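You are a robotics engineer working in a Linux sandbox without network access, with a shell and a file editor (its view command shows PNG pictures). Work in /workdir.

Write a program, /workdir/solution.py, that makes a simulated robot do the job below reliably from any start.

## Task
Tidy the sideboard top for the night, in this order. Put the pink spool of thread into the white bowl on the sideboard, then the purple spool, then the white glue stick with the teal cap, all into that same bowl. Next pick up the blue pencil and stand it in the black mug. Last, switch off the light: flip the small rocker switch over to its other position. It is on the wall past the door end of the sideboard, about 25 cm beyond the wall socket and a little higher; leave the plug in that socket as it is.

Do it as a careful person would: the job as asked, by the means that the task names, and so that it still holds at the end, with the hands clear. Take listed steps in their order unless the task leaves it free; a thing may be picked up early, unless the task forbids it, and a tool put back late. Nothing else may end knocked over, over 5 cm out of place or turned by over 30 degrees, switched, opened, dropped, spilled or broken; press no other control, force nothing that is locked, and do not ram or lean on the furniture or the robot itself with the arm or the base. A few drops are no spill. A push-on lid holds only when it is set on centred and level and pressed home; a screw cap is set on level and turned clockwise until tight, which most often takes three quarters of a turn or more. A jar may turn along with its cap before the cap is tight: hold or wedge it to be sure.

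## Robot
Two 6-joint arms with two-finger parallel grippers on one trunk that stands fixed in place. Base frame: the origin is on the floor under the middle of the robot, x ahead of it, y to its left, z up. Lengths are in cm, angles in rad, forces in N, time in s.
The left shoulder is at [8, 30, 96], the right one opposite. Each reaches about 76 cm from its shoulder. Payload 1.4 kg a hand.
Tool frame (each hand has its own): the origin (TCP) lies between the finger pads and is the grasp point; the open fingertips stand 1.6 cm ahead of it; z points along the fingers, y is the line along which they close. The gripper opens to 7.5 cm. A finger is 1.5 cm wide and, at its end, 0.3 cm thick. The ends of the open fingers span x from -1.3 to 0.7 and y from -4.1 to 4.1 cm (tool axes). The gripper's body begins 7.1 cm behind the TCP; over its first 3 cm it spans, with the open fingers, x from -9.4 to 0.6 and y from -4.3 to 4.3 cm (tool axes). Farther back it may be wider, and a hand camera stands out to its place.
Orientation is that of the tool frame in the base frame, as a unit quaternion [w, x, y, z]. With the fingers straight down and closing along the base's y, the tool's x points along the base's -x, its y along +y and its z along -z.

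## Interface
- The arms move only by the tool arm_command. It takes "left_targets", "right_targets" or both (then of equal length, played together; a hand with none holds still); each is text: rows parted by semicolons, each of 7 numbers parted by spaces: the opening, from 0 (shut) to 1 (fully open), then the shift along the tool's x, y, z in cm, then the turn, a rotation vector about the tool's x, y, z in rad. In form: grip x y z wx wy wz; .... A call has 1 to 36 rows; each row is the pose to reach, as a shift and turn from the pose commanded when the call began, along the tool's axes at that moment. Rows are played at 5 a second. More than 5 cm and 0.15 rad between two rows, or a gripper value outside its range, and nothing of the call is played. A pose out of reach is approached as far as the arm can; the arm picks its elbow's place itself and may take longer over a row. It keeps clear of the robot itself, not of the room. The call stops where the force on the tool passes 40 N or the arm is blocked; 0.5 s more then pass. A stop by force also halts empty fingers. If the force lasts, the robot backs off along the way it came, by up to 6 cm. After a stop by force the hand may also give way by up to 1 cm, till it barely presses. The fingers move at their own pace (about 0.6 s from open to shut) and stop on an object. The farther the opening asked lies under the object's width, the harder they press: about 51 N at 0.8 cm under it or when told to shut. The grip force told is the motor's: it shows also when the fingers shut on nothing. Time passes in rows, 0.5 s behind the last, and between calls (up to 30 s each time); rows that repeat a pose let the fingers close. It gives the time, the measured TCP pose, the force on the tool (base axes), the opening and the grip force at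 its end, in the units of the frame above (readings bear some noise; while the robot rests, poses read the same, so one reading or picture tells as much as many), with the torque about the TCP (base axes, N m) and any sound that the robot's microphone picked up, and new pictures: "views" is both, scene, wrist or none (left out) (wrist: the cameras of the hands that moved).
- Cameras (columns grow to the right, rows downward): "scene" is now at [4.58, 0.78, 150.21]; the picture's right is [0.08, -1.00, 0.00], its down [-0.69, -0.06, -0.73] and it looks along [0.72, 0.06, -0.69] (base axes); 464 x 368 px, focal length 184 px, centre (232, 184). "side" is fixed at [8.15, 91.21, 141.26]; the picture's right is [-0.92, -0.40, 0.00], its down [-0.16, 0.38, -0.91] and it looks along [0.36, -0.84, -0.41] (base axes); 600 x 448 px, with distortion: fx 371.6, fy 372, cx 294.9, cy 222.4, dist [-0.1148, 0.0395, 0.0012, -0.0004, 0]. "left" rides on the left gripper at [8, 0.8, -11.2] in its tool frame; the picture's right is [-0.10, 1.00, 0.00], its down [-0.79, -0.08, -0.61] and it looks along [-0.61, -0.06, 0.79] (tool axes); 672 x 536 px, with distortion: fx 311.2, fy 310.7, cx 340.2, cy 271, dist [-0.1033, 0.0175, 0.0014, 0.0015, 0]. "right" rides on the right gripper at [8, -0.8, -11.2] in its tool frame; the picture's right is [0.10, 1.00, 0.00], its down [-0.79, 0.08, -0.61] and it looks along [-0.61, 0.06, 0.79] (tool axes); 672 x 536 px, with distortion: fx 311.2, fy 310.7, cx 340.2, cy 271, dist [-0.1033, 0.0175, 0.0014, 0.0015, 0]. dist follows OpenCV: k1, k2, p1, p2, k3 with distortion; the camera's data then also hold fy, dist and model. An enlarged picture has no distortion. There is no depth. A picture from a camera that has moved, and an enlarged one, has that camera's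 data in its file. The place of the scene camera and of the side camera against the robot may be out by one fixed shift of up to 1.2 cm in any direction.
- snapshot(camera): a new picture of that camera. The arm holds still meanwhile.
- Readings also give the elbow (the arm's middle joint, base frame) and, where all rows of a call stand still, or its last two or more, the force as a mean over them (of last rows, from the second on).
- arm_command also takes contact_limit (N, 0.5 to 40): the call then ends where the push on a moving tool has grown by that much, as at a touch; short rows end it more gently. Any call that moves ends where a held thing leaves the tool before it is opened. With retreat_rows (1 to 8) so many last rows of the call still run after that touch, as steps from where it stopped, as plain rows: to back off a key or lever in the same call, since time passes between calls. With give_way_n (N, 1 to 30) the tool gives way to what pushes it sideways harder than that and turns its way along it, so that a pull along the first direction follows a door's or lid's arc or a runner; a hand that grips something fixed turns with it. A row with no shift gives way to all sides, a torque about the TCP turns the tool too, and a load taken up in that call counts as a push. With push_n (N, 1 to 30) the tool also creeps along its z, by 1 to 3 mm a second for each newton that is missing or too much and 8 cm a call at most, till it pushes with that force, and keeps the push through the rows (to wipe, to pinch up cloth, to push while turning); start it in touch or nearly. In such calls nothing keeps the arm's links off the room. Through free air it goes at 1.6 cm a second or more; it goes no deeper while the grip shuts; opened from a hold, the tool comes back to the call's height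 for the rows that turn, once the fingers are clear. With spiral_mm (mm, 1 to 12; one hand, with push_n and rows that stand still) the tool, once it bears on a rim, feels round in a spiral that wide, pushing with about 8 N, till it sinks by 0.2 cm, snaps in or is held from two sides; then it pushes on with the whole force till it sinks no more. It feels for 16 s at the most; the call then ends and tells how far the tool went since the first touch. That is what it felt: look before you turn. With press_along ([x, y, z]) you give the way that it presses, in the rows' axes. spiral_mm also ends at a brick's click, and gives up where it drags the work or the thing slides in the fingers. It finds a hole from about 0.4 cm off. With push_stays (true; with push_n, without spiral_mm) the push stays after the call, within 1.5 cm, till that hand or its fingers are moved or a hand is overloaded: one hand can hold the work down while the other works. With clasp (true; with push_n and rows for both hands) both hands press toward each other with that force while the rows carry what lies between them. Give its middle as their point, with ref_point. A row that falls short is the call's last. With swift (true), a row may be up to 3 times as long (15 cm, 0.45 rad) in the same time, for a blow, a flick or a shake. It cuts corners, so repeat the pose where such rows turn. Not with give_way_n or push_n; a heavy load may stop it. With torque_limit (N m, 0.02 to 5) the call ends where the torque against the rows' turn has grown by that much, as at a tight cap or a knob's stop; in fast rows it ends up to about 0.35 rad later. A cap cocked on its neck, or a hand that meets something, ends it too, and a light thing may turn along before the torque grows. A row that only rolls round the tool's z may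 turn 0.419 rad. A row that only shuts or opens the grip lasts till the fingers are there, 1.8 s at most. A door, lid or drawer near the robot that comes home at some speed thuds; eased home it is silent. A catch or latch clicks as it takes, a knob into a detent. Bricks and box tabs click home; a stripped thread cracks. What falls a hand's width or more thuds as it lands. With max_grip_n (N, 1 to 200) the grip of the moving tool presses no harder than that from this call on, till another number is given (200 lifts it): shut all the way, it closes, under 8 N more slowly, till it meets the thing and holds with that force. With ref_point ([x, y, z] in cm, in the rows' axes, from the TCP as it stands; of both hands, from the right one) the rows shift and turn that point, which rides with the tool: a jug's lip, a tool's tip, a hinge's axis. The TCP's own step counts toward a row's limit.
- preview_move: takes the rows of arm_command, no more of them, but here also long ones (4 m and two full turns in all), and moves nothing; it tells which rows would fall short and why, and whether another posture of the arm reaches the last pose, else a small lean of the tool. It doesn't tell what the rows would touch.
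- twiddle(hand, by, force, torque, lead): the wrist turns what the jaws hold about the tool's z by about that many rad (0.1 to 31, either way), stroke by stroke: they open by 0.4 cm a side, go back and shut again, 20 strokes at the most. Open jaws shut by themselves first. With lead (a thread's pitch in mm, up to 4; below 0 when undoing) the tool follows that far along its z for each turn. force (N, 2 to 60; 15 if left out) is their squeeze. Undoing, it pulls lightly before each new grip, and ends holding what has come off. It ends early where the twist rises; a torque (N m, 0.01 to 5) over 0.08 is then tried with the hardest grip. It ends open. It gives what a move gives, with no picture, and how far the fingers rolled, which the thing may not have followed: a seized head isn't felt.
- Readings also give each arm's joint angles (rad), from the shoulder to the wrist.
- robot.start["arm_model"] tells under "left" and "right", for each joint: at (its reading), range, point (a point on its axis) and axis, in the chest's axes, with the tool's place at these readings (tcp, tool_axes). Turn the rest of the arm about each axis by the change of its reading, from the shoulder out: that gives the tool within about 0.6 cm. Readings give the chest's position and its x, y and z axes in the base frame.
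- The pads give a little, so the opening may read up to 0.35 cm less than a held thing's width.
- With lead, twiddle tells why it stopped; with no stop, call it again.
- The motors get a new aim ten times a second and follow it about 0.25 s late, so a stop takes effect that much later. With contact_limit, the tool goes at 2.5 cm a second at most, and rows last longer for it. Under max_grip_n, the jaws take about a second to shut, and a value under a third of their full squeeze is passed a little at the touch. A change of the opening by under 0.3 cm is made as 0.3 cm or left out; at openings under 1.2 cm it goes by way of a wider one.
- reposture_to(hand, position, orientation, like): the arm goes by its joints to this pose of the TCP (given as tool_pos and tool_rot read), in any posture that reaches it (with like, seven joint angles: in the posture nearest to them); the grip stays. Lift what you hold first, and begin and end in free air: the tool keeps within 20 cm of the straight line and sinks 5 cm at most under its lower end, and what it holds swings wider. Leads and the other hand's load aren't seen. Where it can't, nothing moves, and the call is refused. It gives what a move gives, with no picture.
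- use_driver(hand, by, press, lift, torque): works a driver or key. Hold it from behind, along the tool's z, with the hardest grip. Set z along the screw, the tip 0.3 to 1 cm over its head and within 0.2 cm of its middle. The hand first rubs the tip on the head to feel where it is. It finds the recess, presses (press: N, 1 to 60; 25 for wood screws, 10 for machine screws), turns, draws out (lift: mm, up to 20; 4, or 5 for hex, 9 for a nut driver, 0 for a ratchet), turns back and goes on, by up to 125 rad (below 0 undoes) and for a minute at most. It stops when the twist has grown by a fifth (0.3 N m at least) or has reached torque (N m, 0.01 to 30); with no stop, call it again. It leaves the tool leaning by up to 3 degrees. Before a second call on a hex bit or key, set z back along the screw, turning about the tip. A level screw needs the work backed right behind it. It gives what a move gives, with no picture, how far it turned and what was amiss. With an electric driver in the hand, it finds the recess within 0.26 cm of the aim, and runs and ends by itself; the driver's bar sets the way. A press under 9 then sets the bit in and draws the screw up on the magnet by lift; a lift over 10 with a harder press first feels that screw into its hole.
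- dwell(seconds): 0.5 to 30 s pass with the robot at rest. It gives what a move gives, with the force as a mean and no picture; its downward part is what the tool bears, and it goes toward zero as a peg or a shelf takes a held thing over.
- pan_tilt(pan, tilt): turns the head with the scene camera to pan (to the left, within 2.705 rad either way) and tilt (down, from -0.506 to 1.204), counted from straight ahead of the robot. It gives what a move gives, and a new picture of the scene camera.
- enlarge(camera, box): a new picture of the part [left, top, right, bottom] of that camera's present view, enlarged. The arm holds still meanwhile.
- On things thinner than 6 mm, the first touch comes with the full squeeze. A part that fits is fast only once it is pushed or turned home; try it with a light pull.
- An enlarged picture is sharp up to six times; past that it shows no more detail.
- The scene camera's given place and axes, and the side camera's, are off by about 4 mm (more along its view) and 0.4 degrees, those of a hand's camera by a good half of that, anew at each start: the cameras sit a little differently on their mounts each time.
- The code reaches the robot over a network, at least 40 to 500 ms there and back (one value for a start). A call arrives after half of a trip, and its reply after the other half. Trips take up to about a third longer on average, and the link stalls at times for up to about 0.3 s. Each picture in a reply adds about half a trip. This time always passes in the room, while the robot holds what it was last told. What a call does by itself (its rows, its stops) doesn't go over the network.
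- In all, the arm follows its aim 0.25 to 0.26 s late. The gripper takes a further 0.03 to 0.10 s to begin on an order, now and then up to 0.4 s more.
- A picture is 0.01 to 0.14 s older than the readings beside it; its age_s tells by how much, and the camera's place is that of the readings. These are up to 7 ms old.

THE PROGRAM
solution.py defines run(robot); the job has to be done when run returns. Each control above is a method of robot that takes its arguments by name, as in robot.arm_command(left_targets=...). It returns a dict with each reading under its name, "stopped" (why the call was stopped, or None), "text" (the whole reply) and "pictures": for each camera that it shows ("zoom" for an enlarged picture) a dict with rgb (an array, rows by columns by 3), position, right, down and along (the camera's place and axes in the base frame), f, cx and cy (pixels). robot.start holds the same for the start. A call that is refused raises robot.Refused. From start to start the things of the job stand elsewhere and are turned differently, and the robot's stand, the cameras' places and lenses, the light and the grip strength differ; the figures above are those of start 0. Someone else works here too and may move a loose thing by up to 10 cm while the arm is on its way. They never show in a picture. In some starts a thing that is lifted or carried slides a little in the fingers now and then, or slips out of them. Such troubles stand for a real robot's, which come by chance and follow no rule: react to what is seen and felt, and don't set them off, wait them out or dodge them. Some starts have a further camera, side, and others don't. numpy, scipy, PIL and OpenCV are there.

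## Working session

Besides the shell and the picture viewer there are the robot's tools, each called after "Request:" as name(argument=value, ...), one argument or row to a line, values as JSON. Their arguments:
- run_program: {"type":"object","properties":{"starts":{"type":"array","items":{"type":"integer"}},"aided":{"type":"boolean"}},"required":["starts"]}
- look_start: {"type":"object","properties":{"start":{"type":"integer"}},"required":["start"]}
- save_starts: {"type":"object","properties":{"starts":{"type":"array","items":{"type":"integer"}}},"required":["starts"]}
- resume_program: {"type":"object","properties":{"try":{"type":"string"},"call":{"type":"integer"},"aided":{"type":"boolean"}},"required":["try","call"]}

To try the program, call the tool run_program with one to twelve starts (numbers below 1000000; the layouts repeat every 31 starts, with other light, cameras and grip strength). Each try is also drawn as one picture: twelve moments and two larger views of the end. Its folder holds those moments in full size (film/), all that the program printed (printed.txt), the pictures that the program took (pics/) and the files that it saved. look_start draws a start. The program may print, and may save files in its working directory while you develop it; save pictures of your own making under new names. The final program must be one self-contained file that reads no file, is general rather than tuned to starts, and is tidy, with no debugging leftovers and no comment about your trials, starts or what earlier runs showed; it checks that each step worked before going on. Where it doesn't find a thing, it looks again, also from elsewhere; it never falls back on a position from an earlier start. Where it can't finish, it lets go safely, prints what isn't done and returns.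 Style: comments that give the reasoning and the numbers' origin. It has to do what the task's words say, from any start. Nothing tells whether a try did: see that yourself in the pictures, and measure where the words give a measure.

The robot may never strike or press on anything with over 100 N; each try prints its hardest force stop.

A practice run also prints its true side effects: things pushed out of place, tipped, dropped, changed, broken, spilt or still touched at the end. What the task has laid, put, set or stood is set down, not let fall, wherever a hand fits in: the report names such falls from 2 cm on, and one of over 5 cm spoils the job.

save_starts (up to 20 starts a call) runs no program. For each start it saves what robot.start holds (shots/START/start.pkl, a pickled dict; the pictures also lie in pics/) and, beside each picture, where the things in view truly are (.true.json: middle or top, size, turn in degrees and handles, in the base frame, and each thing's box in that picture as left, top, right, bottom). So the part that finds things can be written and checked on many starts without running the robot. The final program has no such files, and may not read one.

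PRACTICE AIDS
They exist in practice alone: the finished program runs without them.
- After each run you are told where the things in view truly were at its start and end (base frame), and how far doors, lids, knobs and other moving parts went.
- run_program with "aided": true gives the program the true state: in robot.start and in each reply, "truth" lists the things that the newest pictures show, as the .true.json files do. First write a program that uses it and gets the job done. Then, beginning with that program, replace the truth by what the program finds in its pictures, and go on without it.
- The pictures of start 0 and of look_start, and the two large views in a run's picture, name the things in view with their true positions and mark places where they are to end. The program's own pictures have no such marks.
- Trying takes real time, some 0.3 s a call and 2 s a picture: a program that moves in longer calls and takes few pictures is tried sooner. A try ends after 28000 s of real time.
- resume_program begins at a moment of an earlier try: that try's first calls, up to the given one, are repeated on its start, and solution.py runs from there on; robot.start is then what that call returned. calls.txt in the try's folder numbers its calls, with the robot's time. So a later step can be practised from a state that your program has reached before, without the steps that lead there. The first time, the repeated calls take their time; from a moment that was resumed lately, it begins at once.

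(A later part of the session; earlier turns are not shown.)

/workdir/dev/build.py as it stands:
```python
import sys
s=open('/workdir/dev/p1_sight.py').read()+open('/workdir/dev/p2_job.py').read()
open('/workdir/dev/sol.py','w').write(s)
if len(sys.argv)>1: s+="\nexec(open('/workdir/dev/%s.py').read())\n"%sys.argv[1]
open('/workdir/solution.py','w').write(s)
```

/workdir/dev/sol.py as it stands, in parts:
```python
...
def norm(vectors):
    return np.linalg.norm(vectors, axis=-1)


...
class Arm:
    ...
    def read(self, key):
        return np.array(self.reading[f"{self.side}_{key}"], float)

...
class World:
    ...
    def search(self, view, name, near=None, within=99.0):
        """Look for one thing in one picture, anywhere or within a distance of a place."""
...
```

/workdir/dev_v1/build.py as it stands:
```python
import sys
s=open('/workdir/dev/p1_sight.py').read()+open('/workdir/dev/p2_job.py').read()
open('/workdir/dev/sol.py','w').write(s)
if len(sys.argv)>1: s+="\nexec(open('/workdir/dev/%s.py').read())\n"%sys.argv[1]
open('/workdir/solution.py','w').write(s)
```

View /workdir/m.png

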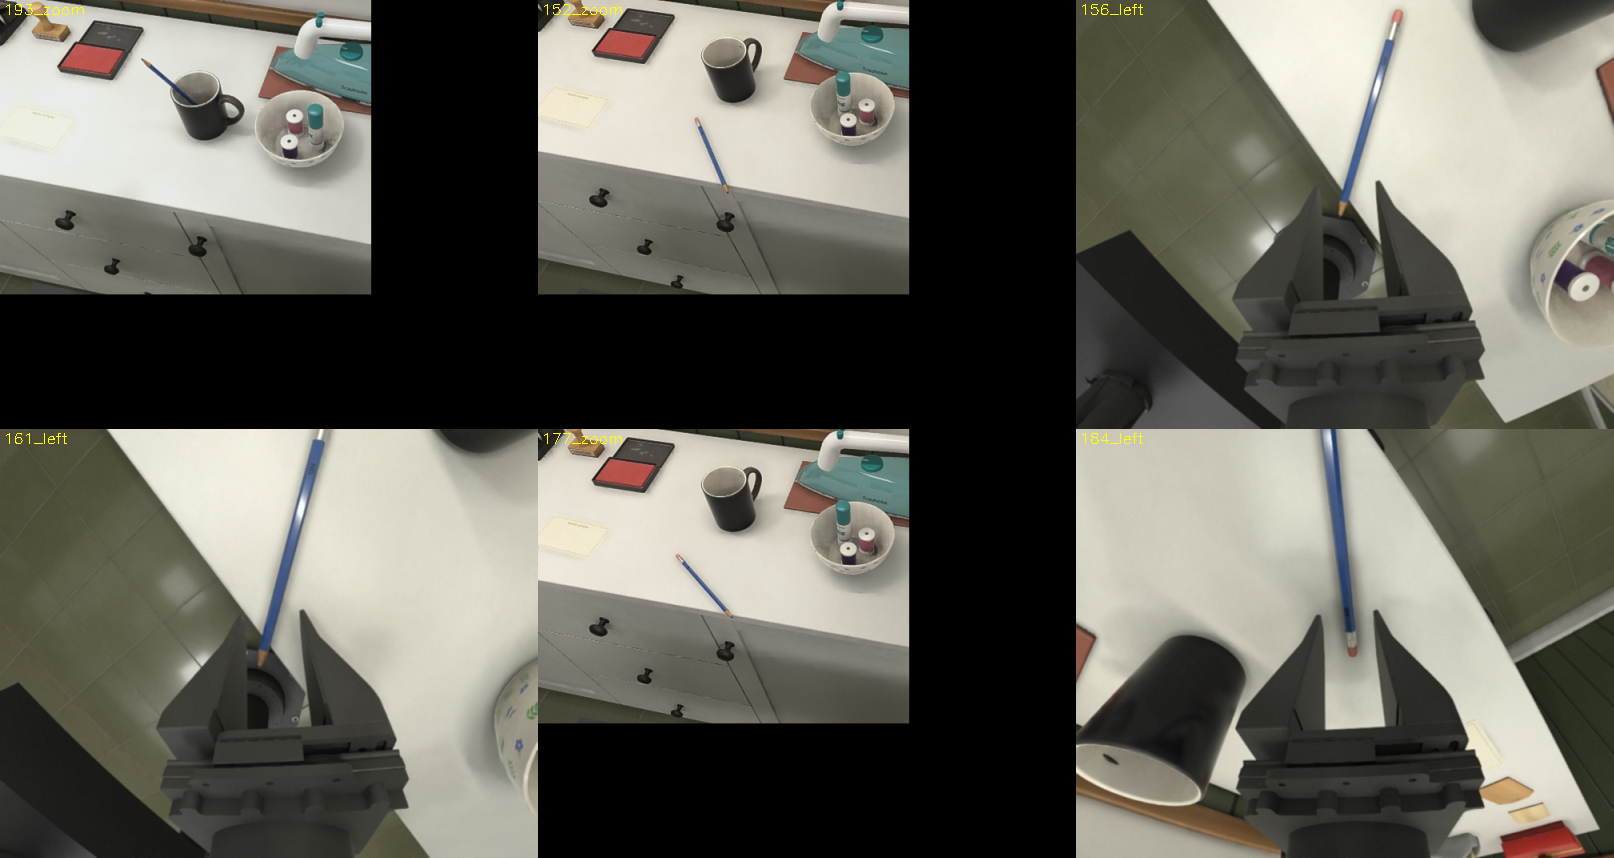

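```bash
cd /workdir && python3 dev/build.py shim && wc -l solution.py
```

```text
1693 solution.py
```

Request:
run_program(
  starts=[55],
  aided=true,
)

```text
start 55: the program ran to its end; ended at 329 s after 211 calls; force stops 0; side effects: none; picture: runs/018_start55/film.png
truly, at the start (base frame, cm): thread spool middle [52.7, 0.8, 82.1], turned 3.0 degrees; finished blue flower bowl middle [54.0, 15.0, 83.0], turned 90.0 degrees; thread spool middle [39.5, 0.7, 82.1], turned -14.0 degrees; glue stick middle [47.0, -5.5, 84.8], turned -132.0 degrees; pencil middle [43.0, 37.5, 80.4], turned -140.0 degrees; mug middle [59.7, 37.8, 84.7], turned -28.0 degrees; light switch rocker middle [78.4, -30.0, 119.3], turned to 7.0 degrees (shut -7.0, open 7.0); iron heat dial middle [68.8, 14.5, 88.5], turned to 0.0 degrees (shut 0.0, open 270.0); iron middle [68.8, 16.0, 88.2], turned -90.0 degrees; silicone iron rest middle [68.8, 16.0, 80.3], turned -90.0 degrees; gift card middle [47.8, 67.0, 80.2], its own corners [[44.5, 73.6, 80.0], [43.6, 60.9, 80.0], [51.1, 60.4, 80.0], [52.0, 73.1, 80.0]], 100% lying open; iron cord middle [70.8, -7.7, 73.8]; top sideboard drawer middle [52.2, 62.0, 63.0], slid to 0.0 (shut 0.0, open 30.8); ink pad middle [67.8, 64.0, 80.8], turned -90.0 degrees
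truly, at the end (base frame, cm): thread spool middle [51.1, 15.0, 82.6], turned 46.0 degrees; finished blue flower bowl middle [54.0, 15.0, 83.0], turned 90.0 degrees; thread spool middle [55.4, 13.2, 82.6], turned -31.0 degrees; glue stick middle [55.7, 16.8, 85.3], turned -127.0 degrees; pencil middle [57.0, 40.1, 87.8], turned -49.0 degrees; mug middle [59.7, 37.8, 84.7], turned -28.0 degrees; light switch rocker middle [78.4, -30.0, 119.3], turned to -7.0 degrees (shut -7.0, open 7.0); gift card middle [47.8, 67.0, 80.2], its own corners [[44.5, 73.6, 80.0], [43.6, 60.9, 80.0], [51.1, 60.4, 80.0], [52.0, 73.1, 80.0]], 100% lying open
truly, parts that move: light switch rocker turns from -7 (shut) to 7 (open) degrees: 7 at the start, -7 to 7 on the way, -7 at the end; iron heat dial turns from 0 (shut) to 270 (open) degrees: 0 at the start, 0 to 0 on the way, 0 at the end; top sideboard drawer slides from 0 (shut) to 308 (open) mm: 0 at the start, 0 to 0 on the way, 0 at the end; right sideboard door turns from 0 (shut) to 108 (open) degrees: 0 at the start, 0 to 0 on the way, 0 at the end
Setback with the pencil: the fingers missed the pencil
All done.
```

```bash
cd /workdir && cat tr.sh; ./tr.sh 018_start55 122 165 | cut -c1-230
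```

```text
#!/bin/bash
# tr.sh run from to : compact trace
awk -v a=$2 -v b=$3 '{ if (match($0,/^\[ *[0-9]+/)) n=substr($0,2,RLENGTH-1)+0; if (n>=a && n<=b) print }' runs/$1/trace.txt | grep -v 'dwell\|snapshot\|enlarge\|pan_tilt' | sed -e 's/ t= *[0-9.]*\]/]/; s/  */ /g; s/ax\[0\. 0\. 1\.\] //; s/(0\.[0-9]s)//; s/ gf=[0-9.]*//; s/stopped in //; s/(left hand)//; s/(right hand)//; s/contact_limit/cl/' | cut -c1-190
[122] look twist=[1.18 2.99 1.13] bias=[ 0.7 0.2 0.2 -0.4 3.3 -0.5] yt(-120, -20) 
[123] l rows=4 pos=[39.38 33.92 82.99] F=[ 1. -1. 2.] open=3.36 
[123] feel line=[39.37 33.93 81.76]
[124] l rows=4 pos=[39.52 33.89 82.39] F=[-0. -0. 2.] open=3.36 
[125] l rows=4 pos=[39.4 33.91 82.13] F=[-1. -1. 7.] open=3.36 
[126] l rows=4 pos=[39.4 33.92 82.08] F=[-4. -3. 12.] open=3.34 
[127] l rows=4 pos=[39.4 33.91 82.15] F=[-3. -2. 3.] open=3.36 
[127] feel ended -0.39 past 
[128] MOVED pencil [43.0, 37.5, 80.4] [41.8, 38.9, 80.4] z [79.9, 80.8] [79.9, 80.8] tilt 9
[128] l rows=4 pos=[39.51 33.85 82.04] F=[-0. 0. -0.] open=0.0 STOP row 4 : the held thing left the tool 
[129] MOVED pencil [41.8, 38.9, 80.4] [40.4, 40.1, 80.3] z [79.9, 80.8] [79.8, 80.9] tilt 111
[129] l rows=12 pos=[39.54 33.88 82.05] F=[ 0. -1. 0.] open=3.12 
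[130] l rows=8 pos=[39.08 33.93 88.16] F=[-1. -0. -2.] open=3.12 
[130] SETBACK descend the fingers missed the pencil
[131] l rows=5 pos=[39.18 33.93 92.05] F=[ 2. -2. -0.] open=3.12 
[132] l rows=14 pos=[33.7 47.36 97.69] F=[ 0. 0. -3.] open=3.12 
[133] l rows=14 pos=[ 25.17 55.03 104.83] F=[ 0. -2. -3.] open=3.12 
[136] survey missing=[]
 bowl: [54.45 14.7 83.05] s0.91 err[ 0.45 -0.3 0.05]
 mug: [58.05 38.1 84.75] s0.68 err[-0. -0.61 0.05]
 pink spool: [51.8 14.97 82.65] s0.75 err[ 0.7 -0.03 0.05]
 purple spool: [55.66 12.97 82.65] s0.75 err[ 0.26 -0.23 0.05]
 glue stick: [56.03 16.59 85.35] s0.96 err[ 0.33 -0.21 0.05]
 pencil: [40.56 39.76 80.4 ] ax[-0.68 -0.73 0. ] s1.00 err[ 0.16 -0.34 0.1 ] 
[136] plan_grasp left [43.97 43.41 81.6 ] yt(47, 0) $0.51 
[136] travel left [43.97 43.41 88.6 ] yt(47, 0)
[137] l rows=11 pos=[43.98 43.74 89.54] F=[-8. -3. -1.] open=3.12 
[139] look twist=[-2.67 -1.72 1. ] bias=[ 0.3 0. 0. -0.6 3.1 -0.6] yt(47, 1) 
[139] register pencil moved=False offset=[0.77 0.16 0.11] 
[139] notice False 
[139] inspect moved=False pencil: [40.56 39.76 80.4 ] ax[0.68 0.73 0. ] s0.89 err[ 0.16 -0.34 0.1 ] 
[139] descend left [43.97 43.42 81.6 ] yt(47, 0) $0.51
[140] l rows=5 pos=[44.19 43.42 86.98] F=[-3. -1. 1.] open=3.12 
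[141] l rows=4 pos=[44.07 43.35 84.31] F=[0. 1. 3.] open=3.12 
[143] look twist=[-2.49 -1.75 1. ] bias=[ 0.3 0. 0. -0.6 3. -0.7] yt(47, 1) 
[144] l rows=4 pos=[44.01 43.4 82.74] F=[0. 0. 2.] open=3.12 
[144] feel line=[43.97 43.42 81.6 ]
[145] l rows=4 pos=[43.99 43.38 81.97] F=[-0. 1. 2.] open=3.12 
[146] l rows=4 pos=[44.01 43.43 81.64] F=[4. 2. 6.] open=3.12 
[147] l rows=4 pos=[44.02 43.42 81.6 ] F=[3. 1. 7.] open=3.12 
[148] l rows=4 pos=[43.99 43.46 81.66] F=[2. 1. 3.] open=3.12 
[148] feel ended -0.06 past 
[149] l rows=4 pos=[44.1 43.41 81.63] F=[1. 1. 3.] open=0.6 
[149] plan_lift [ 3.03 -1.75 7. ] 
[150] l rows=9 pos=[46.87 41.57 88.01] F=[-10. -3. -3.] open=0.55 IH[-0.8 -0. 0.9] z[84.1, 87.7] 
[150] descend -> True held=(array([ 5.04, -0. , 1.22]), array([-1., 0., -0.])) 
[150] place
[150] travel left [56.92 37.92 97.8 ] yt(9, 30)
[151] l rows=16 pos=[56.88 38.07 97.77] F=[-4. -1. -1.] open=0.55 IH[-0.5 -0.1 0.8] z[87.9, 99.5] 
[153] look twist=[-2.74 -0.36 0.95] bias=[ 0.4 0.1 0.1 -0.5 2.9 -0.6] yt(9, 30) 
[153] measure mug: [58.66 38.66 84.84] s0.60 err[ 0.61 -0.05 0.14] 
[153] register mug moved=False offset=[ 0.09 -0.41 -0.04] 
[153] travel left [ 56.36 41.18 105.24] yt(9, 90)
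[154] l rows=16 pos=[ 56.81 40.88 104.36] F=[ 7. -0. -0.] open=0.55 IH[-0.4 -0.2 0.8] z[91.5, 108.3] 
[156] look twist=[-2.17 -0.76 0.56] bias=[ 0.6 0.1 0.1 -0.5 2.9 -0.5] yt(9, 88) 
[156] measure mug: None 
[158] vessel_moved False 
[160] held_pencil_axis -8.0 sens 0.48 
[160] travel left [ 51.95 37.15 100.06] yt(9, 40)
[161] l rows=13 pos=[ 51.7 37.28 100.73] F=[-4. 1. -0.] open=0.55 IH[-0.5 0.1 -0.1] z[89.4, 103.3] 
[163] look twist=[-2.4 -0.26 0.86] bias=[ 0.5 0.1 0.1 -0.5 2.7 -0.4] yt(9, 41) 
[163] measure mug: [58.58 38.25 84.31] s0.64 err[ 0.52 -0.46 -0.39] 
[163] register mug moved=False offset=[-0.44 -0.56 0.4 ] 
[163] travel left [ 56.36 41.22 105.4 ] yt(9, 82)
[164] l rows=12 pos=[ 56.44 40.97 105.63] F=[ 0. -0. 3.] open=0.55 IH[-0.4 -0.1 -0. ] z[92.1, 109.1] 
```

```bash
cd /workdir && cat > dev/pg.py <<'EOF'
import sys,re,glob,numpy as np
for d in sorted(sum([glob.glob(f'/workdir/runs/{p}_*') for p in sys.argv[1:]],[])):
    try: L=open(d+'/trace.txt').read().split('\n')
    except: continue
    ax=None
    for i,l in enumerate(L):
        m=re.search(r'inspect moved=False pencil: \[(.*?)\] ax\[(.*?)\]',l)
        if m:
            c=np.array(m.group(1).split(),float);ax=np.array(m.group(2).split(),float)
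            n=L[i+1]
            m2=re.search(r'descend (\w+) \[(.*?)\] yt\((-?\d+), (-?\d+)\) \$([\d.]+)',n)
            if not m2: continue
            p=np.array(m2.group(2).split(),float);yaw=int(m2.group(3));tilt=int(m2.group(4))
            b=np.degrees(np.arctan2(ax[1],ax[0]));sk=(yaw-b+90)%180-90
            res='';
            for k in L[i+2:i+40]:
                if 'feel ended' in k and not res: res+=' feel'+k.split('ended')[1].split()[0]
                if 'IH[' in k and 'IH' not in res: res+=' '+re.search(r'open=\s*[\d.]+',k).group(0)+' '+re.search(r'IH\[.*?\]',k).group(0)
                if 'SETBACK' in k: res+=' '+k.split('SETBACK')[1];break
                if 'held_pencil_axis' in k: res+=' sw'+k.split('held_pencil_axis')[1].split()[0];break
            print(d[-11:],m2.group(1)[0],c[:2],'yaw',yaw,'tilt',tilt,'skew %d'%round(sk),'grip %.1f'%np.linalg.norm((p-c)[:2]),'$'+m2.group(5),res)
EOF
python3 dev/pg.py 010 011 012 013 014 015 016 018 | cut -c1-190; ./tr.sh 018_start55 112 122 | cut -c1-200
```

```text
010_start10 l [41.87 11.34] yaw -104 tilt -10 skew 0 grip 5.0 $0.31  feel-1.05 open=0.56 IH[-0.3 -0.6  0.2]
010_start11 l [37.22 31.87] yaw 94 tilt -20 skew 1 grip 5.0 $0.63  feel-0.87 open=0.6 IH[-0.7 -0.1  0.1]
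010_start12 l [39.38 36.45] yaw 86 tilt -20 skew 0 grip 5.0 $0.55  feel1.08 open=0.61 IH[ 1.1 -0.7  0.2]
010_start13 l [39.37 28.9 ] yaw -124 tilt -20 skew 0 grip 5.0 $0.83  feel0.30 open=0.54 IH[ 0.2  0.  -0.3]
/010_start2 l [42.02 25.57] yaw 71 tilt -20 skew 10 grip 5.0 $0.71  feel0.11 open=0.55 IH[-0.1  0.   0.3]
/010_start9 l [44.76 29.68] yaw 15 tilt 10 skew 0 grip 5.5 $2.04  feel0.12 open=0.61 IH[0.5 0.  0.1]  come_over_vessel there is no free way into the mug
011_start14 l [39.18 20.65] yaw 91 tilt -20 skew 0 grip 5.0 $0.43  feel3.05  descend the fingers missed the pencil
011_start14 l [38.14 18.61] yaw 81 tilt 10 skew -10 grip 5.0 $1.64  feel1.03 open=0.53 IH[-1.5  0.2  1.1]
011_start15 l [38.74 22.8 ] yaw -90 tilt -20 skew -1 grip 5.0 $0.56  feel-0.30 open=0.58 IH[-0.5 -0.2 -0.1]
011_start16 l [31.98 37.21] yaw 112 tilt -20 skew 0 grip 5.0 $0.67  feel-0.24 open=0.59 IH[0.2 0.  0.2]
011_start17 l [35.29 19.16] yaw -87 tilt -20 skew 0 grip 5.0 $0.52  feel-0.19 open=0.59 IH[0.1 0.4 0.1]
011_start18 l [36.35  7.85] yaw -89 tilt 0 skew 0 grip 5.0 $0.57  feel0.63 open=0.6 IH[1.5 0.3 0.4]
011_start19 l [40.23 13.66] yaw 94 tilt -20 skew -9 grip 5.0 $0.96  feel0.27 open=0.54 IH[-0.   0.1  0.5]
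011_start20 l [38.27 33.26] yaw -126 tilt -20 skew 0 grip 5.0 $0.97  feel-0.54 open=0.62 IH[ 0.3 -0.3  0.6]
/011_start9 l [44.77 29.69] yaw -5 tilt 0 skew -21 grip 5.0 $1.14  feel0.54 open=0.56 IH[ 0.1  0.2 -0.4]
012_start14 l [38.14 18.55] yaw 91 tilt -20 skew 0 grip 5.0 $0.75  feel1.01 open=0.59 IH[ 0.1 -0.5  0.5]
012_start18 l [36.35  7.9 ] yaw -89 tilt 0 skew 0 grip 5.0 $0.58  feel0.65 open=0.6 IH[1.5 0.4 0.4]
012_start21 l [33.76 28.37] yaw 106 tilt -20 skew 0 grip 5.0 $0.74  feel0.35 open=0.61 IH[ 0.5 -0.3  0.2]
012_start22 l [36.68 25.96] yaw 82 tilt -20 skew 10 grip 5.0 $0.77  feel-0.66 open=0.55 IH[-1.2 -0.  -0.3]
012_start23 l [37.75 11.17] yaw -109 tilt -20 skew 0 grip 5.0 $0.58  feel0.18 open=0.6 IH[-0.1  0.8 -0.2]
012_start24 l [43.61 38.53] yaw -120 tilt -20 skew 20 grip 5.0 $2.42  feel0.57 open=0.52 IH[ 0.5  0.3 -0.1]
012_start25 l [36.31 33.07] yaw 85 tilt -20 skew 0 grip 5.0 $0.57  feel0.72 open=0.56 IH[ 0.4 -0.8 -0.5]
012_start26 l [39.95 18.75] yaw 100 tilt -10 skew 0 grip 5.0 $0.96  feel-0.06 open=0.61 IH[0.6 0.1 0.1]
/013_start0 l [39.56 36.03] yaw 127 tilt -20 skew 0 grip 5.0 $0.80  feel-0.58 open=0.58 IH[-0.7  0.1  0.2]
013_start22 l [36.66 25.98] yaw 82 tilt -20 skew 10 grip 5.0 $0.77  feel-0.98 open=0.55 IH[-1.1 -0.  -0.4]
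013_start27 l [34.88 28.58] yaw 87 tilt -20 skew 0 grip 5.0 $0.62  feel-0.36 open=0.55 IH[-0.1 -0.6  0.2]
013_start28 l [42.91 27.76] yaw 76 tilt -20 skew 0 grip 5.0 $0.57  feel0.67 open=0.55 IH[ 0.5 -0.5 -0. ]
013_start29 l [40.83 36.03] yaw 104 tilt -20 skew 0 grip 5.0 $0.65  feel-0.16 open=0.0 IH[-2.8 -0.5  5.1]  descend the pencil slipped out of the fingers
013_start29 l [40.7  36.31] yaw 105 tilt 10 skew 0 grip 5.0 $1.21  feel-0.05 open=0.55 IH[ 0.4 -0.1 -0.1]
013_start30 l [37.96 28.49] yaw -128 tilt -20 skew 0 grip 5.0 $0.86  feel-0.24 open=0.62 IH[ 0.2 -0.2  0.5]
/013_start5 l [35.72 29.29] yaw -116 tilt -10 skew -10 grip 5.0 $0.99  feel-0.55 open=0.54 IH[ 0.6 -0.3  0.3]
/013_start6 l [41.97 29.4 ] yaw 126 tilt -20 skew 0 grip 5.0 $0.88 
/013_start6 l [50.36 26.04] yaw 119 tilt -20 skew -10 grip 5.0 $0.72  feel-0.08 open=0.57 IH[-0.9 -0.6 -0.1]
014_start40 l [44.52 29.38] yaw -4 tilt 0 skew -20 grip 5.0 $1.22  feel0.32 open=0.6 IH[0.5 0.2 0.1]
014_start41 l [42.64 10.07] yaw -104 tilt 0 skew 0 grip 5.0 $0.38  feel-0.92 open=0.6 IH[-0.5 -0.4 -0. ]
014_start42 l [38.21 30.  ] yaw 94 tilt -20 skew 0 grip 5.0 $0.35  feel-0.74 open=0.55 IH[-1.  -0.1 -0.2]
014_start43 l [39.74 36.61] yaw 86 tilt -20 skew 0 grip 5.0 $0.55  feel0.94 open=0.55 IH[ 1.1 -0.7  0.1]
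014_start44 l [39.66 29.19] yaw 57 tilt -10 skew 0 grip 5.0 $0.53  feel-0.36 open=0.56 IH[-0.7 -0.1  0.3]
014_start45 l [39.53 21.13] yaw 91 tilt -20 skew 0 grip 5.0 $0.72  feel1.26 open=0.0 IH[-2.4 -0.4  5.2]  descend the pencil slipped out of the fingers
014_start45 l [38.86 21.12] yaw 80 tilt 0 skew -10 grip 5.0 $1.63  feel-0.25 open=0.53 IH[-0.4  0.2  1. ]
014_start46 l [37.59 23.7 ] yaw -89 tilt -20 skew -1 grip 5.0 $0.26  feel-0.18 open=0.0 IH[-31.   -5.6  79.5]  descend the pencil slipped out of the fingers
014_start47 l [32.94 36.64] yaw 112 tilt -20 skew 0 grip 5.0 $0.67  feel-0.25 open=0.62 IH[0.2 0.  0.2]
016_start45 l [39.52 21.15] yaw 91 tilt -20 skew 0 grip 5.0 $0.72  feel-0.61 open=0.59 IH[-1.3  0.1 -0.4] sw0.8
016_start46 l [37.61 23.1 ] yaw -90 tilt -20 skew 0 grip 5.0 $0.56  feel-0.15 open=0.58 IH[-0.5  0.  -0. ] sw0.5
016_start47 l [32.94 36.64] yaw 112 tilt -20 skew 0 grip 5.0 $0.67  feel-0.19 open=0.62 IH[ 0.3 -0.3  0.2] sw0.4
016_start48 l [34.51 20.03] yaw 93 tilt -20 skew 0 grip 5.0 $0.77  feel0.01 open=0.55 IH[-0.1 -0.1 -0.1] sw0.2
016_start49 l [34.12  7.11] yaw -89 tilt -10 skew 0 grip 5.0 $0.53  feel-0.33 open=0.61 IH[ 0.3 -0.   0.3] sw0.7
016_start50 l [40.81 14.15] yaw 94 tilt -20 skew -10 grip 5.0 $0.96  feel-0.55 open=0.54 IH[0.1 0.  0.1] sw0.6
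016_start51 l [37.05 32.34] yaw 74 tilt -10 skew 20 grip 5.0 $2.91  feel-0.21 open=0.62 IH[-0.4 -0.3 -0.1] sw0.2
016_start52 l [32.91 28.04] yaw 106 tilt -20 skew 0 grip 5.0 $0.75  feel-0.05 open=0.6 IH[-0.1 -0.2 -0. ] sw1.0
018_start55 l [43.21 37.14] yaw -120 tilt -20 skew 20 grip 5.0 $2.23  feel-0.39  descend the fingers missed the pencil
018_start55 l [40.56 39.76] yaw 47 tilt 0 skew 0 grip 5.0 $0.51  feel-0.06 open=0.55 IH[-0.8 -0.   0.9] sw-8.0
[114] survey missing=[]
 bowl: [54.45 14.7 83.05] s0.91 err[ 0.45 -0.3 0.05]
 mug: [58.05 38.1 84.75] s0.69 err[-0.01 -0.61 0.05]
 pink spool: [51.81 14.98 82.65] s0.75 err[ 0.71 -0.02 0.05]
 purple spool: [55.66 12.98 82.65] s0.75 err[ 0.26 -0.22 0.05]
 glue stick: [55.99 16.57 85.35] s0.95 err[ 0.29 -0.23 0.05]
 pencil: [43.21 37.14 80.4 ] ax[-0.77 -0.64 -0. ] s1.00 err[ 0.21 -0.36 0. ] 
[114] put_away glue stick -> True (2.6s)
[114] ======== pencil
[114] plan_grasp left [39.38 33.92 81.76] yt(-120, -20) $2.23 
[114] travel left [39.38 33.92 88.76] yt(-120, -20)
[115] l rows=14 pos=[34.09 47.6 96.6 ] F=[2. 1. 2.] open=3.36 
[116] l rows=14 pos=[39.33 33.89 89.02] F=[1. 0. 1.] open=3.36 
[118] look twist=[0.94 3.02 1.07] bias=[ 0.6 0.2 0.2 -0.4 3.2 -0.5] yt(-119, -20) 
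[118] register pencil moved=False offset=[ 0.29 -0.27 0.5 ] 
[118] notice False 
[118] inspect moved=False pencil: [43.21 37.14 80.4 ] ax[-0.77 -0.64 0. ] s1.00 err[ 0.21 -0.36 0. ] 
[118] descend left [39.37 33.93 81.76] yt(-120, -20) $2.23
[119] l rows=4 pos=[39.47 33.84 87.02] F=[-0. 0. 2.] open=3.36 
[120] l rows=4 pos=[39.23 33.9 84.15] F=[-3. 0. 2.] open=3.36 
[122] look twist=[1.18 2.99 1.13] bias=[ 0.7 0.2 0.2 -0.4 3.3 -0.5] yt(-120, -20) 
```

```bash
cd /workdir && python3 - <<'EOF'
for r in ('017_start55','018_start55'):
    L=[l.split() for l in open(f'runs/{r}/calls.txt') if l[0].isdigit()]
    t=[float(l[1]) for l in L]
    print(r,' '.join(f"{l[0]}{l[3][0]}:{b-a:.1f}" for l,a,b in zip(L[1:],t,t[1:])))
EOF
./tr.sh 018_start55 186 215 | grep -v '^ ' | cut -c1-170
```

```text
017_start55 2d:1.1 3s:0.1 4a:3.3 5a:2.4 6d:1.2 7s:0.1 8a:2.4 9p:1.5 10e:0.2 11e:0.4 12p:1.9 13e:0.2 14e:0.2 15a:5.4 16d:1.1 17s:0.1 18a:3.1 19d:1.1 20s:0.2 21e:0.3 22a:1.7 23a:1.4 24d:1.1 25s:0.2 26a:1.8 27d:1.1 28s:0.2 29e:0.3 30a:4.0 31d:1.2 32s:0.1 33e:0.3 34a:2.1 35a:1.4 36d:1.1 37s:0.2 38a:1.6 39a:1.4 40a:1.7 41a:2.7 42a:3.6 43d:1.1 44s:0.1 45a:2.8 46d:1.1 47s:0.1 48a:1.7 49a:1.7 50a:2.0 51a:1.9 52a:1.4 53a:1.4 54a:1.5 55a:1.4 56a:1.5 57a:2.0 58a:2.6 59a:1.5 60a:4.9 61p:1.1 62e:0.2 63e:0.2 64a:6.0 65d:1.1 66s:0.1 67e:0.3 68a:1.8 69a:1.4 70d:1.2 71s:0.1 72a:1.6 73a:1.4 74a:1.9 75a:2.6 76a:2.9 77d:1.2 78s:0.1 79a:1.6 80a:1.5 81a:1.6 82a:1.9 83a:1.4 84a:1.4 85a:1.5 86a:1.4 87a:1.5 88a:1.4 89a:1.5 90a:2.3 91a:2.7 92a:1.5 93a:4.4 94p:1.2 95e:0.2 96e:0.2 97a:6.8 98d:1.2 99s:0.1 100e:0.3 101a:1.7 102a:1.5 103d:1.1 104s:0.1 105a:1.8 106a:1.5 107a:1.6 108a:2.6 109a:3.3 110d:1.2 111s:0.1 112a:1.7 113a:1.7 114a:1.8 115a:2.0 116a:1.5 117a:1.4 118a:1.5 119a:1.4 120a:1.4 121a:1.9 122a:2.4 123a:4.6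 124p:1.1 125e:0.2 126e:0.2 127a:4.3 128a:3.5 129d:1.1 130s:0.1 131a:1.8 132a:1.4 133d:1.1 134s:0.2 135a:1.6 136a:1.4 137a:1.5 138a:1.4 139a:1.4 140a:1.2 141a:3.1 142a:2.2 143a:1.7 144a:3.4 145a:3.5 146p:1.1 147e:0.2 148e:0.2 149a:3.7 150d:1.2 151s:0.1 152a:1.8 153a:1.5 154d:1.1 155s:0.1 156a:1.6 157a:1.5 158a:1.4 159a:1.5 160a:1.4 161a:2.0 162a:2.3 163a:3.7 164d:1.1 165s:0.2 166a:5.4 167d:1.1 168s:0.1 169p:1.4 170e:0.2 171p:1.3 172e:0.2 173a:1.5 174a:1.6 175a:1.9 176a:1.8 177a:1.9 178a:1.4 179a:1.4 180a:1.5 181a:1.4 182a:1.4 183a:1.5 184a:4.7 185a:2.3 186a:3.8 187p:1.2 188e:0.2 189e:0.2 190p:1.9 191e:0.2 192e:0.3 193a:4.4 194a:1.2 195d:1.1 196s:0.2 197e:0.2 198a:3.2 199d:1.1 200s:0.1 201e:0.3 202a:1.9 203a:1.4 204a:1.5 205a:1.4 206a:1.5 207a:1.4 208a:1.5 209a:2.8 210a:2.2 211a:4.1 212p:1.1 213e:0.2 214e:0.4
018_start55 2d:1.2 3s:0.1 4a:3.2 5a:2.5 6d:1.1 7s:0.1 8a:2.4 9p:1.5 10e:0.3 11e:0.3 12p:1.8 13e:0.2 14e:0.2 15a:5.2 16d:1.1 17s:0.2 18a:2.7 19d:1.1 20s:0.2 21e:0.2 22a:1.7 23a:1.6 24d:1.2 25s:0.1 26a:1.6 27a:1.4 28a:1.7 29a:2.5 30a:3.1 31d:1.1 32s:0.1 33a:1.7 34a:1.4 35a:1.9 36a:2.0 37a:1.4 38a:1.5 39a:1.4 40a:1.5 41a:1.4 42a:1.4 43a:1.9 44a:2.6 45a:1.3 46a:4.4 47p:1.1 48e:0.2 49e:0.3 50a:6.0 51d:1.1 52s:0.1 53e:0.3 54a:1.7 55a:1.4 56d:1.2 57s:0.1 58a:1.6 59a:1.4 60a:1.7 61a:2.6 62a:2.9 63d:1.2 64s:0.1 65a:1.8 66a:1.2 67a:1.4 68a:1.9 69a:1.8 70a:1.5 71a:1.4 72a:1.4 73a:1.5 74a:1.4 75a:1.5 76a:1.4 77a:2.4 78a:2.6 79a:1.4 80a:4.9 81p:1.1 82e:0.2 83e:0.2 84a:6.9 85d:1.2 86s:0.1 87e:0.3 88a:1.8 89a:1.4 90d:1.1 91s:0.2 92a:1.9 93a:1.4 94a:1.6 95a:2.7 96a:3.3 97d:1.1 98s:0.1 99a:1.8 100a:1.7 101a:1.8 102a:1.9 103a:1.4 104a:1.5 105a:1.4 106a:1.5 107a:1.4 108a:1.4 109a:2.1 110a:2.4 111a:4.5 112p:1.1 113e:0.2 114e:0.2 115a:4.8 116a:3.4 117d:1.2 118s:0.1 119a:1.9 120a:1.4 121d:1.2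 122s:0.1 123a:1.7 124a:1.4 125a:1.5 126a:1.4 127a:1.4 128a:1.8 129a:3.2 130a:2.3 131a:1.6 132a:3.5 133a:3.4 134p:1.2 135e:0.2 136e:0.2 137a:4.1 138d:1.1 139s:0.1 140a:1.9 141a:1.5 142d:1.1 143s:0.1 144a:1.7 145a:1.4 146a:1.5 147a:1.4 148a:1.5 149a:1.8 150a:2.5 151a:4.0 152d:1.1 153s:0.2 154a:4.3 155d:1.1 156s:0.1 157p:1.6 158e:0.2 159p:1.2 160e:0.2 161a:3.5 162d:1.1 163s:0.2 164a:3.4 165d:1.1 166s:0.1 167p:1.5 168e:0.2 169p:1.3 170e:0.2 171a:1.3 172a:1.7 173a:1.8 174a:1.8 175a:1.9 176a:1.4 177a:1.5 178a:1.4 179a:1.5 180a:1.4 181a:4.8 182a:2.0 183a:3.9 184p:1.1 185e:0.2 186e:0.3 187p:2.0 188e:0.2 189e:0.4 190a:4.4 191a:1.2 192d:1.2 193s:0.1 194e:0.3 195a:3.5 196d:1.1 197s:0.1 198e:0.3 199a:2.0 200a:1.5 201a:1.2 202a:1.4 203a:1.5 204a:1.4 205a:1.5 206a:2.8 207a:2.3 208a:4.0 209p:1.2 210e:0.2 211e:0.4
[186] survey missing=[]
[186] put_away pencil -> True (5.6s)
[188] switch: [ 83.01 -31.53 117.6 ] ax[1. 0. 0.] s0.80 err[ 4.61 -1.53 -1.7 ] 
[189] switch: [ 79.35 -30.24 119.32] ax[1. 0. 0.] s0.87 err[ 0.95 -0.24 0.02] 
[189] switch: [ 79.35 -30.24 119.32] ax[1. 0. 0.] s0.87 err[ 0.95 -0.24 0.02] lean=0.724382847340527 
[189] press
[189] travel right [ 65.7 -30.28 115.19] yt(0, 115)
[190] r rows=17 pos=[ 65.51 -30.64 115.82] F=[-2. 1. -1.] open=0.0 
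[191] r rows=3 pos=[ 65.74 -30.27 115.21] F=[-2. -0. 2.] open=0.0 
[193] look twist=[ 1.88 1.62 -0.15] bias=[ 0.8 0.2 0.2 1.2 2.5 -0.6] yt(1, 114) 
[194] switch: [ 79.23 -29.54 119.56] ax[1. 0. 0.] s0.97 err[0.83 0.46 0.26] (1.5s)
[195] r rows=6 pos=[ 71. -30.08 117.66] F=[-6. -1. -1.] open=0.0 
[197] look twist=[ 1.89 1.84 -0.01] bias=[ 0.8 0.3 0.3 1.3 2.6 -0.5] yt(1, 115) 
[198] switch: [ 79.52 -30.34 119.24] ax[1. 0. 0.] s0.96 err[ 1.12 -0.34 -0.06] 
[199] r rows=5 pos=[ 73.29 -30.06 120.17] F=[-8. 0. -1.] open=0.0 
[200] r rows=4 pos=[ 75.12 -30.16 120.31] F=[-8. 0. -2.] open=0.0 
[201] r rows=3 pos=[ 75.5 -30.31 120.13] F=[-6. 1. 0.] open=0.0 
[201] feel line=[ 76.7 -30.25 120.19]
[202] r rows=4 pos=[ 75.83 -30.23 120.19] F=[-7. 0. -2.] open=0.0 
[203] r rows=4 pos=[ 76.13 -30.22 120.21] F=[-8. -1. -1.] open=0.0 
[204] r rows=4 pos=[ 76.51 -30.2 120.1 ] F=[-8. 0. -2.] open=0.0 
[205] r rows=4 pos=[ 76.8 -30.21 120.2 ] F=[-8. 0. -1.] open=0.0 heard: click
[205] feel ended 0.09 past 
[206] r rows=11 pos=[ 75.02 -30.25 118.49] F=[ 6. -0. 1.] open=0.0 
[207] r rows=8 pos=[ 66.66 -30.36 120.54] F=[ 6. -0. 2.] open=0.0 
[208] r rows=17 pos=[ 36.2 -40.17 101.35] F=[-0. -0. -1.] open=0.0 
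[210] switch: [ 82.08 -31.25 117.81] ax[1. 0. 0.] s0.75 err[ 3.68 -1.25 -1.49] 
[211] switch: [ 79.24 -30.17 119.32] ax[1. 0. 0.] s0.84 err[ 0.84 -0.17 0.02] 
[211] switch: [ 79.24 -30.17 119.32] ax[1. 0. 0.] s0.84 err[ 0.84 -0.17 0.02] lean=-0.7836593963154705 
[211] END
```

```bash
cd /workdir && cat > solution.py <<'EOF'
def run(robot):
    print(robot.start["stopped"]); print(robot.start["text"][:900])
EOF
```

```text
(no output)
```

Request:
resume_program(
  try="017_start55",
  call=140,
  aided=true,
)

```text
start 55: the program ran to its end; ended at 215 s after 0 calls; force stops 1, the hardest at 40 N; side effects: none; picture: runs/019_start55/film.png
truly, at the start (base frame, cm): thread spool middle [52.7, 0.8, 82.1], turned 3.0 degrees; finished blue flower bowl middle [54.0, 15.0, 83.0], turned 90.0 degrees; thread spool middle [39.5, 0.7, 82.1], turned -14.0 degrees; glue stick middle [47.0, -5.5, 84.8], turned -132.0 degrees; pencil middle [43.0, 37.5, 80.4], turned -140.0 degrees; mug middle [59.7, 37.8, 84.7], turned -28.0 degrees; light switch rocker middle [78.4, -30.0, 119.3], turned to 7.0 degrees (shut -7.0, open 7.0); iron heat dial middle [68.8, 14.5, 88.5], turned to 0.0 degrees (shut 0.0, open 270.0); iron middle [68.8, 16.0, 88.2], turned -90.0 degrees; silicone iron rest middle [68.8, 16.0, 80.3], turned -90.0 degrees; gift card middle [47.8, 67.0, 80.2], its own corners [[44.5, 73.6, 80.0], [43.6, 60.9, 80.0], [51.1, 60.4, 80.0], [52.0, 73.1, 80.0]], 100% lying open; iron cord middle [70.8, -7.7, 73.8]; top sideboard drawer middle [52.2, 62.0, 63.0], slid to 0.0 (shut 0.0, open 30.8); ink pad middle [67.8, 64.0, 80.8], turned -90.0 degrees
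truly, at the end (base frame, cm): thread spool middle [55.3, 12.8, 82.6], turned -46.0 degrees; finished blue flower bowl middle [54.0, 15.0, 83.0], turned 90.0 degrees; thread spool middle [51.5, 15.2, 82.6], turned 9.0 degrees; glue stick middle [56.0, 16.9, 85.3], turned -109.0 degrees; pencil middle [42.3, 38.6, 80.4], turned -126.0 degrees; mug middle [59.7, 37.8, 84.7], turned -28.0 degrees; light switch rocker middle [78.4, -30.0, 119.3], turned to 7.0 degrees (shut -7.0, open 7.0); gift card middle [47.8, 67.0, 80.2], its own corners [[44.5, 73.6, 80.0], [43.6, 60.9, 80.0], [51.1, 60.4, 80.0], [52.0, 73.1, 80.0]], 100% lying open; silicone iron rest middle [68.8, 16.0, 80.3], turned -90.0 degrees; iron middle [68.8, 16.0, 88.2], turned -90.0 degrees; iron heat dial middle [68.8, 14.5, 88.5], turned to 0.0 degrees (shut 0.0, open 270.0); top sideboard drawer middle [52.2, 62.0, 63.0], slid to 0.0 (shut 0.0, open 30.8); ink pad middle [67.8, 64.0, 80.8], turned -90.0 degrees; right sideboard door middle [39.9, 16.0, 42.5], turned to 0.0 degrees (shut 0.0, open 108.0)
truly, parts that move: light switch rocker turns from -7 (shut) to 7 (open) degrees: 7 at the start, 7 to 7 on the way, 7 at the end; iron heat dial turns from 0 (shut) to 270 (open) degrees: 0 at the start, 0 to 0 on the way, 0 at the end; top sideboard drawer slides from 0 (shut) to 308 (open) mm: 0 at the start, 0 to 0 on the way, 0 at the end; right sideboard door turns from 0 (shut) to 108 (open) degrees: 0 at the start, 0 to 0 on the way, 0 at the end
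stopped in row 1 (left hand): the force on the tool passed its limit at 40 N (the readings are from after the stop); the commanded pose is now the measured one
t: 214.8
left_tool_pos: [39.69, 34.68, 81.99]
left_tool_rot: [-0.073, 0.85, 0.497, 0.159]
left_wrist_force: [1.1, -0.5, 1.1]
left_mean force: [-1.5, -3.45, 4.67]
left_torque: [-0.01, -0.08, -0.02]
left_opening: 0.0
left_finger_force: 40.2
left_joint angles: [0.127, 0.291, 0.0, 2.307, 0.372, 1.881, -1.983]
left_elbow: [15.5, 28.81, 121.29]
right_tool_pos: [36.11, -40.24, 101.45]
right_tool_rot: [0.238, 0.155, 0.959, -0.013]
right_wrist_force: [0.3, 0.2, 1.2]
right_mean force: [0.45, 0.03, 0.13]
right_torque: [0.02, -0.02, -0.01]
right_opening: 7.49
right_finger_force: 0.1
right_joint angles: [-0.36, -0.091, 0.0, 1.803, 0.955, 1.504, -0.023]
right_elbow: [5.61, -29.91, 122.28]
left joints allow a turn about the tool's z of: [0.0, -4.189]
chest position: [0.0, 0.01, 96.0]
chest axes: [[1.0, 0.0, 0.0], [0.0, 1.0, 0.0], [0.0, 0.0, 1.0]]
head pan, tilt: [0.202, 0.949]
stops so far: 1, the hard
```

```bash
cd /workdir && cp dev/final_v1.py solution.py; cat dev/t6.py
```

```text
import sys,pickle,time; sys.path.insert(0,'/workdir'); from tab import truth
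from sol import *
np.set_printoptions(precision=1,suppress=True,linewidth=200)
class R: pass
def mkworld(s):
    w=World([4.6,.8,150]);T=truth(s);sp=[PINK,PURPLE]
    for t in T:
        c=np.array(t['centre']);n=t['name']
        if 'spool' in n: w.things[sp.pop(0)]=Thing(c,UP)
        if 'bowl' in n: w.things[BOWL]=Thing(c,UP)
        if 'glue' in n: w.things[GLUE]=Thing(c,UP)
        if n=='pencil': w.things[PENCIL]=Thing(c,heading(np.radians(t['yaw'])))
        if n=='mug': w.things[MUG]=Thing(c-flat(np.array(t['handles'][0])-c)*.35,UP)
        if 'rocker' in n: w.wall=Thing(c+[.6,0,0],np.array([1.,0,0]))
    return w
def yt(R): 
    f=np.cross(R[:,1],UP);return int(round(np.degrees(bearing(f)))),int(round(np.degrees(np.arctan2(R[:,2]@f,-R[2,2]))))
if __name__=='__main__':
  for s in map(int,sys.argv[1:]):
    r=R();r.start=pickle.load(open(f'/workdir/shots/{s}/start.pkl','rb'));w=mkworld(s);w.iron=find_iron(View(r.start['pictures']['scene']))
    arms=[Arm(r,h) for h in('left','right')]
    for a in arms:a.parked=a.located=True
    t=time.time();o=f'{s:2d}'
    for n in ORDER:
        p=plan_grasp(w,arms,n)
        if p is None: o+=' | NONE';w.things.pop(n);continue
        h=in_tool_axes(w.things[n],p.position,p.axes);l=plan_leaving(w,p.arm,n,h)
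        c1=w.clearance(p.position[None],p.axes[None],np.vstack(hand_spheres(2*SHAPES[n].radius+APPROACH_PLAY)),[n])[0]
        c2=w.clearance(l.position[None],l.axes[None],np.vstack(hand_spheres(2*SHAPES[n].radius+1)),[n])[0]
        o+=(f' | {p.arm.side[0]} {yt(p.axes)} {c1:.1f}>{yt(l.axes)} {c2:.1f} ${p.cost:.1f}'+(f' {((l.position+l.axes@h.centre)-w.things[BOWL].centre)[:2]}' if n!=PENCIL else '')).replace(', ',',')
        w.things[n]=Thing(l.position+l.axes@h.centre,l.axes@h.axis)
    print(o,f'{time.time()-t:.0f}s')
```

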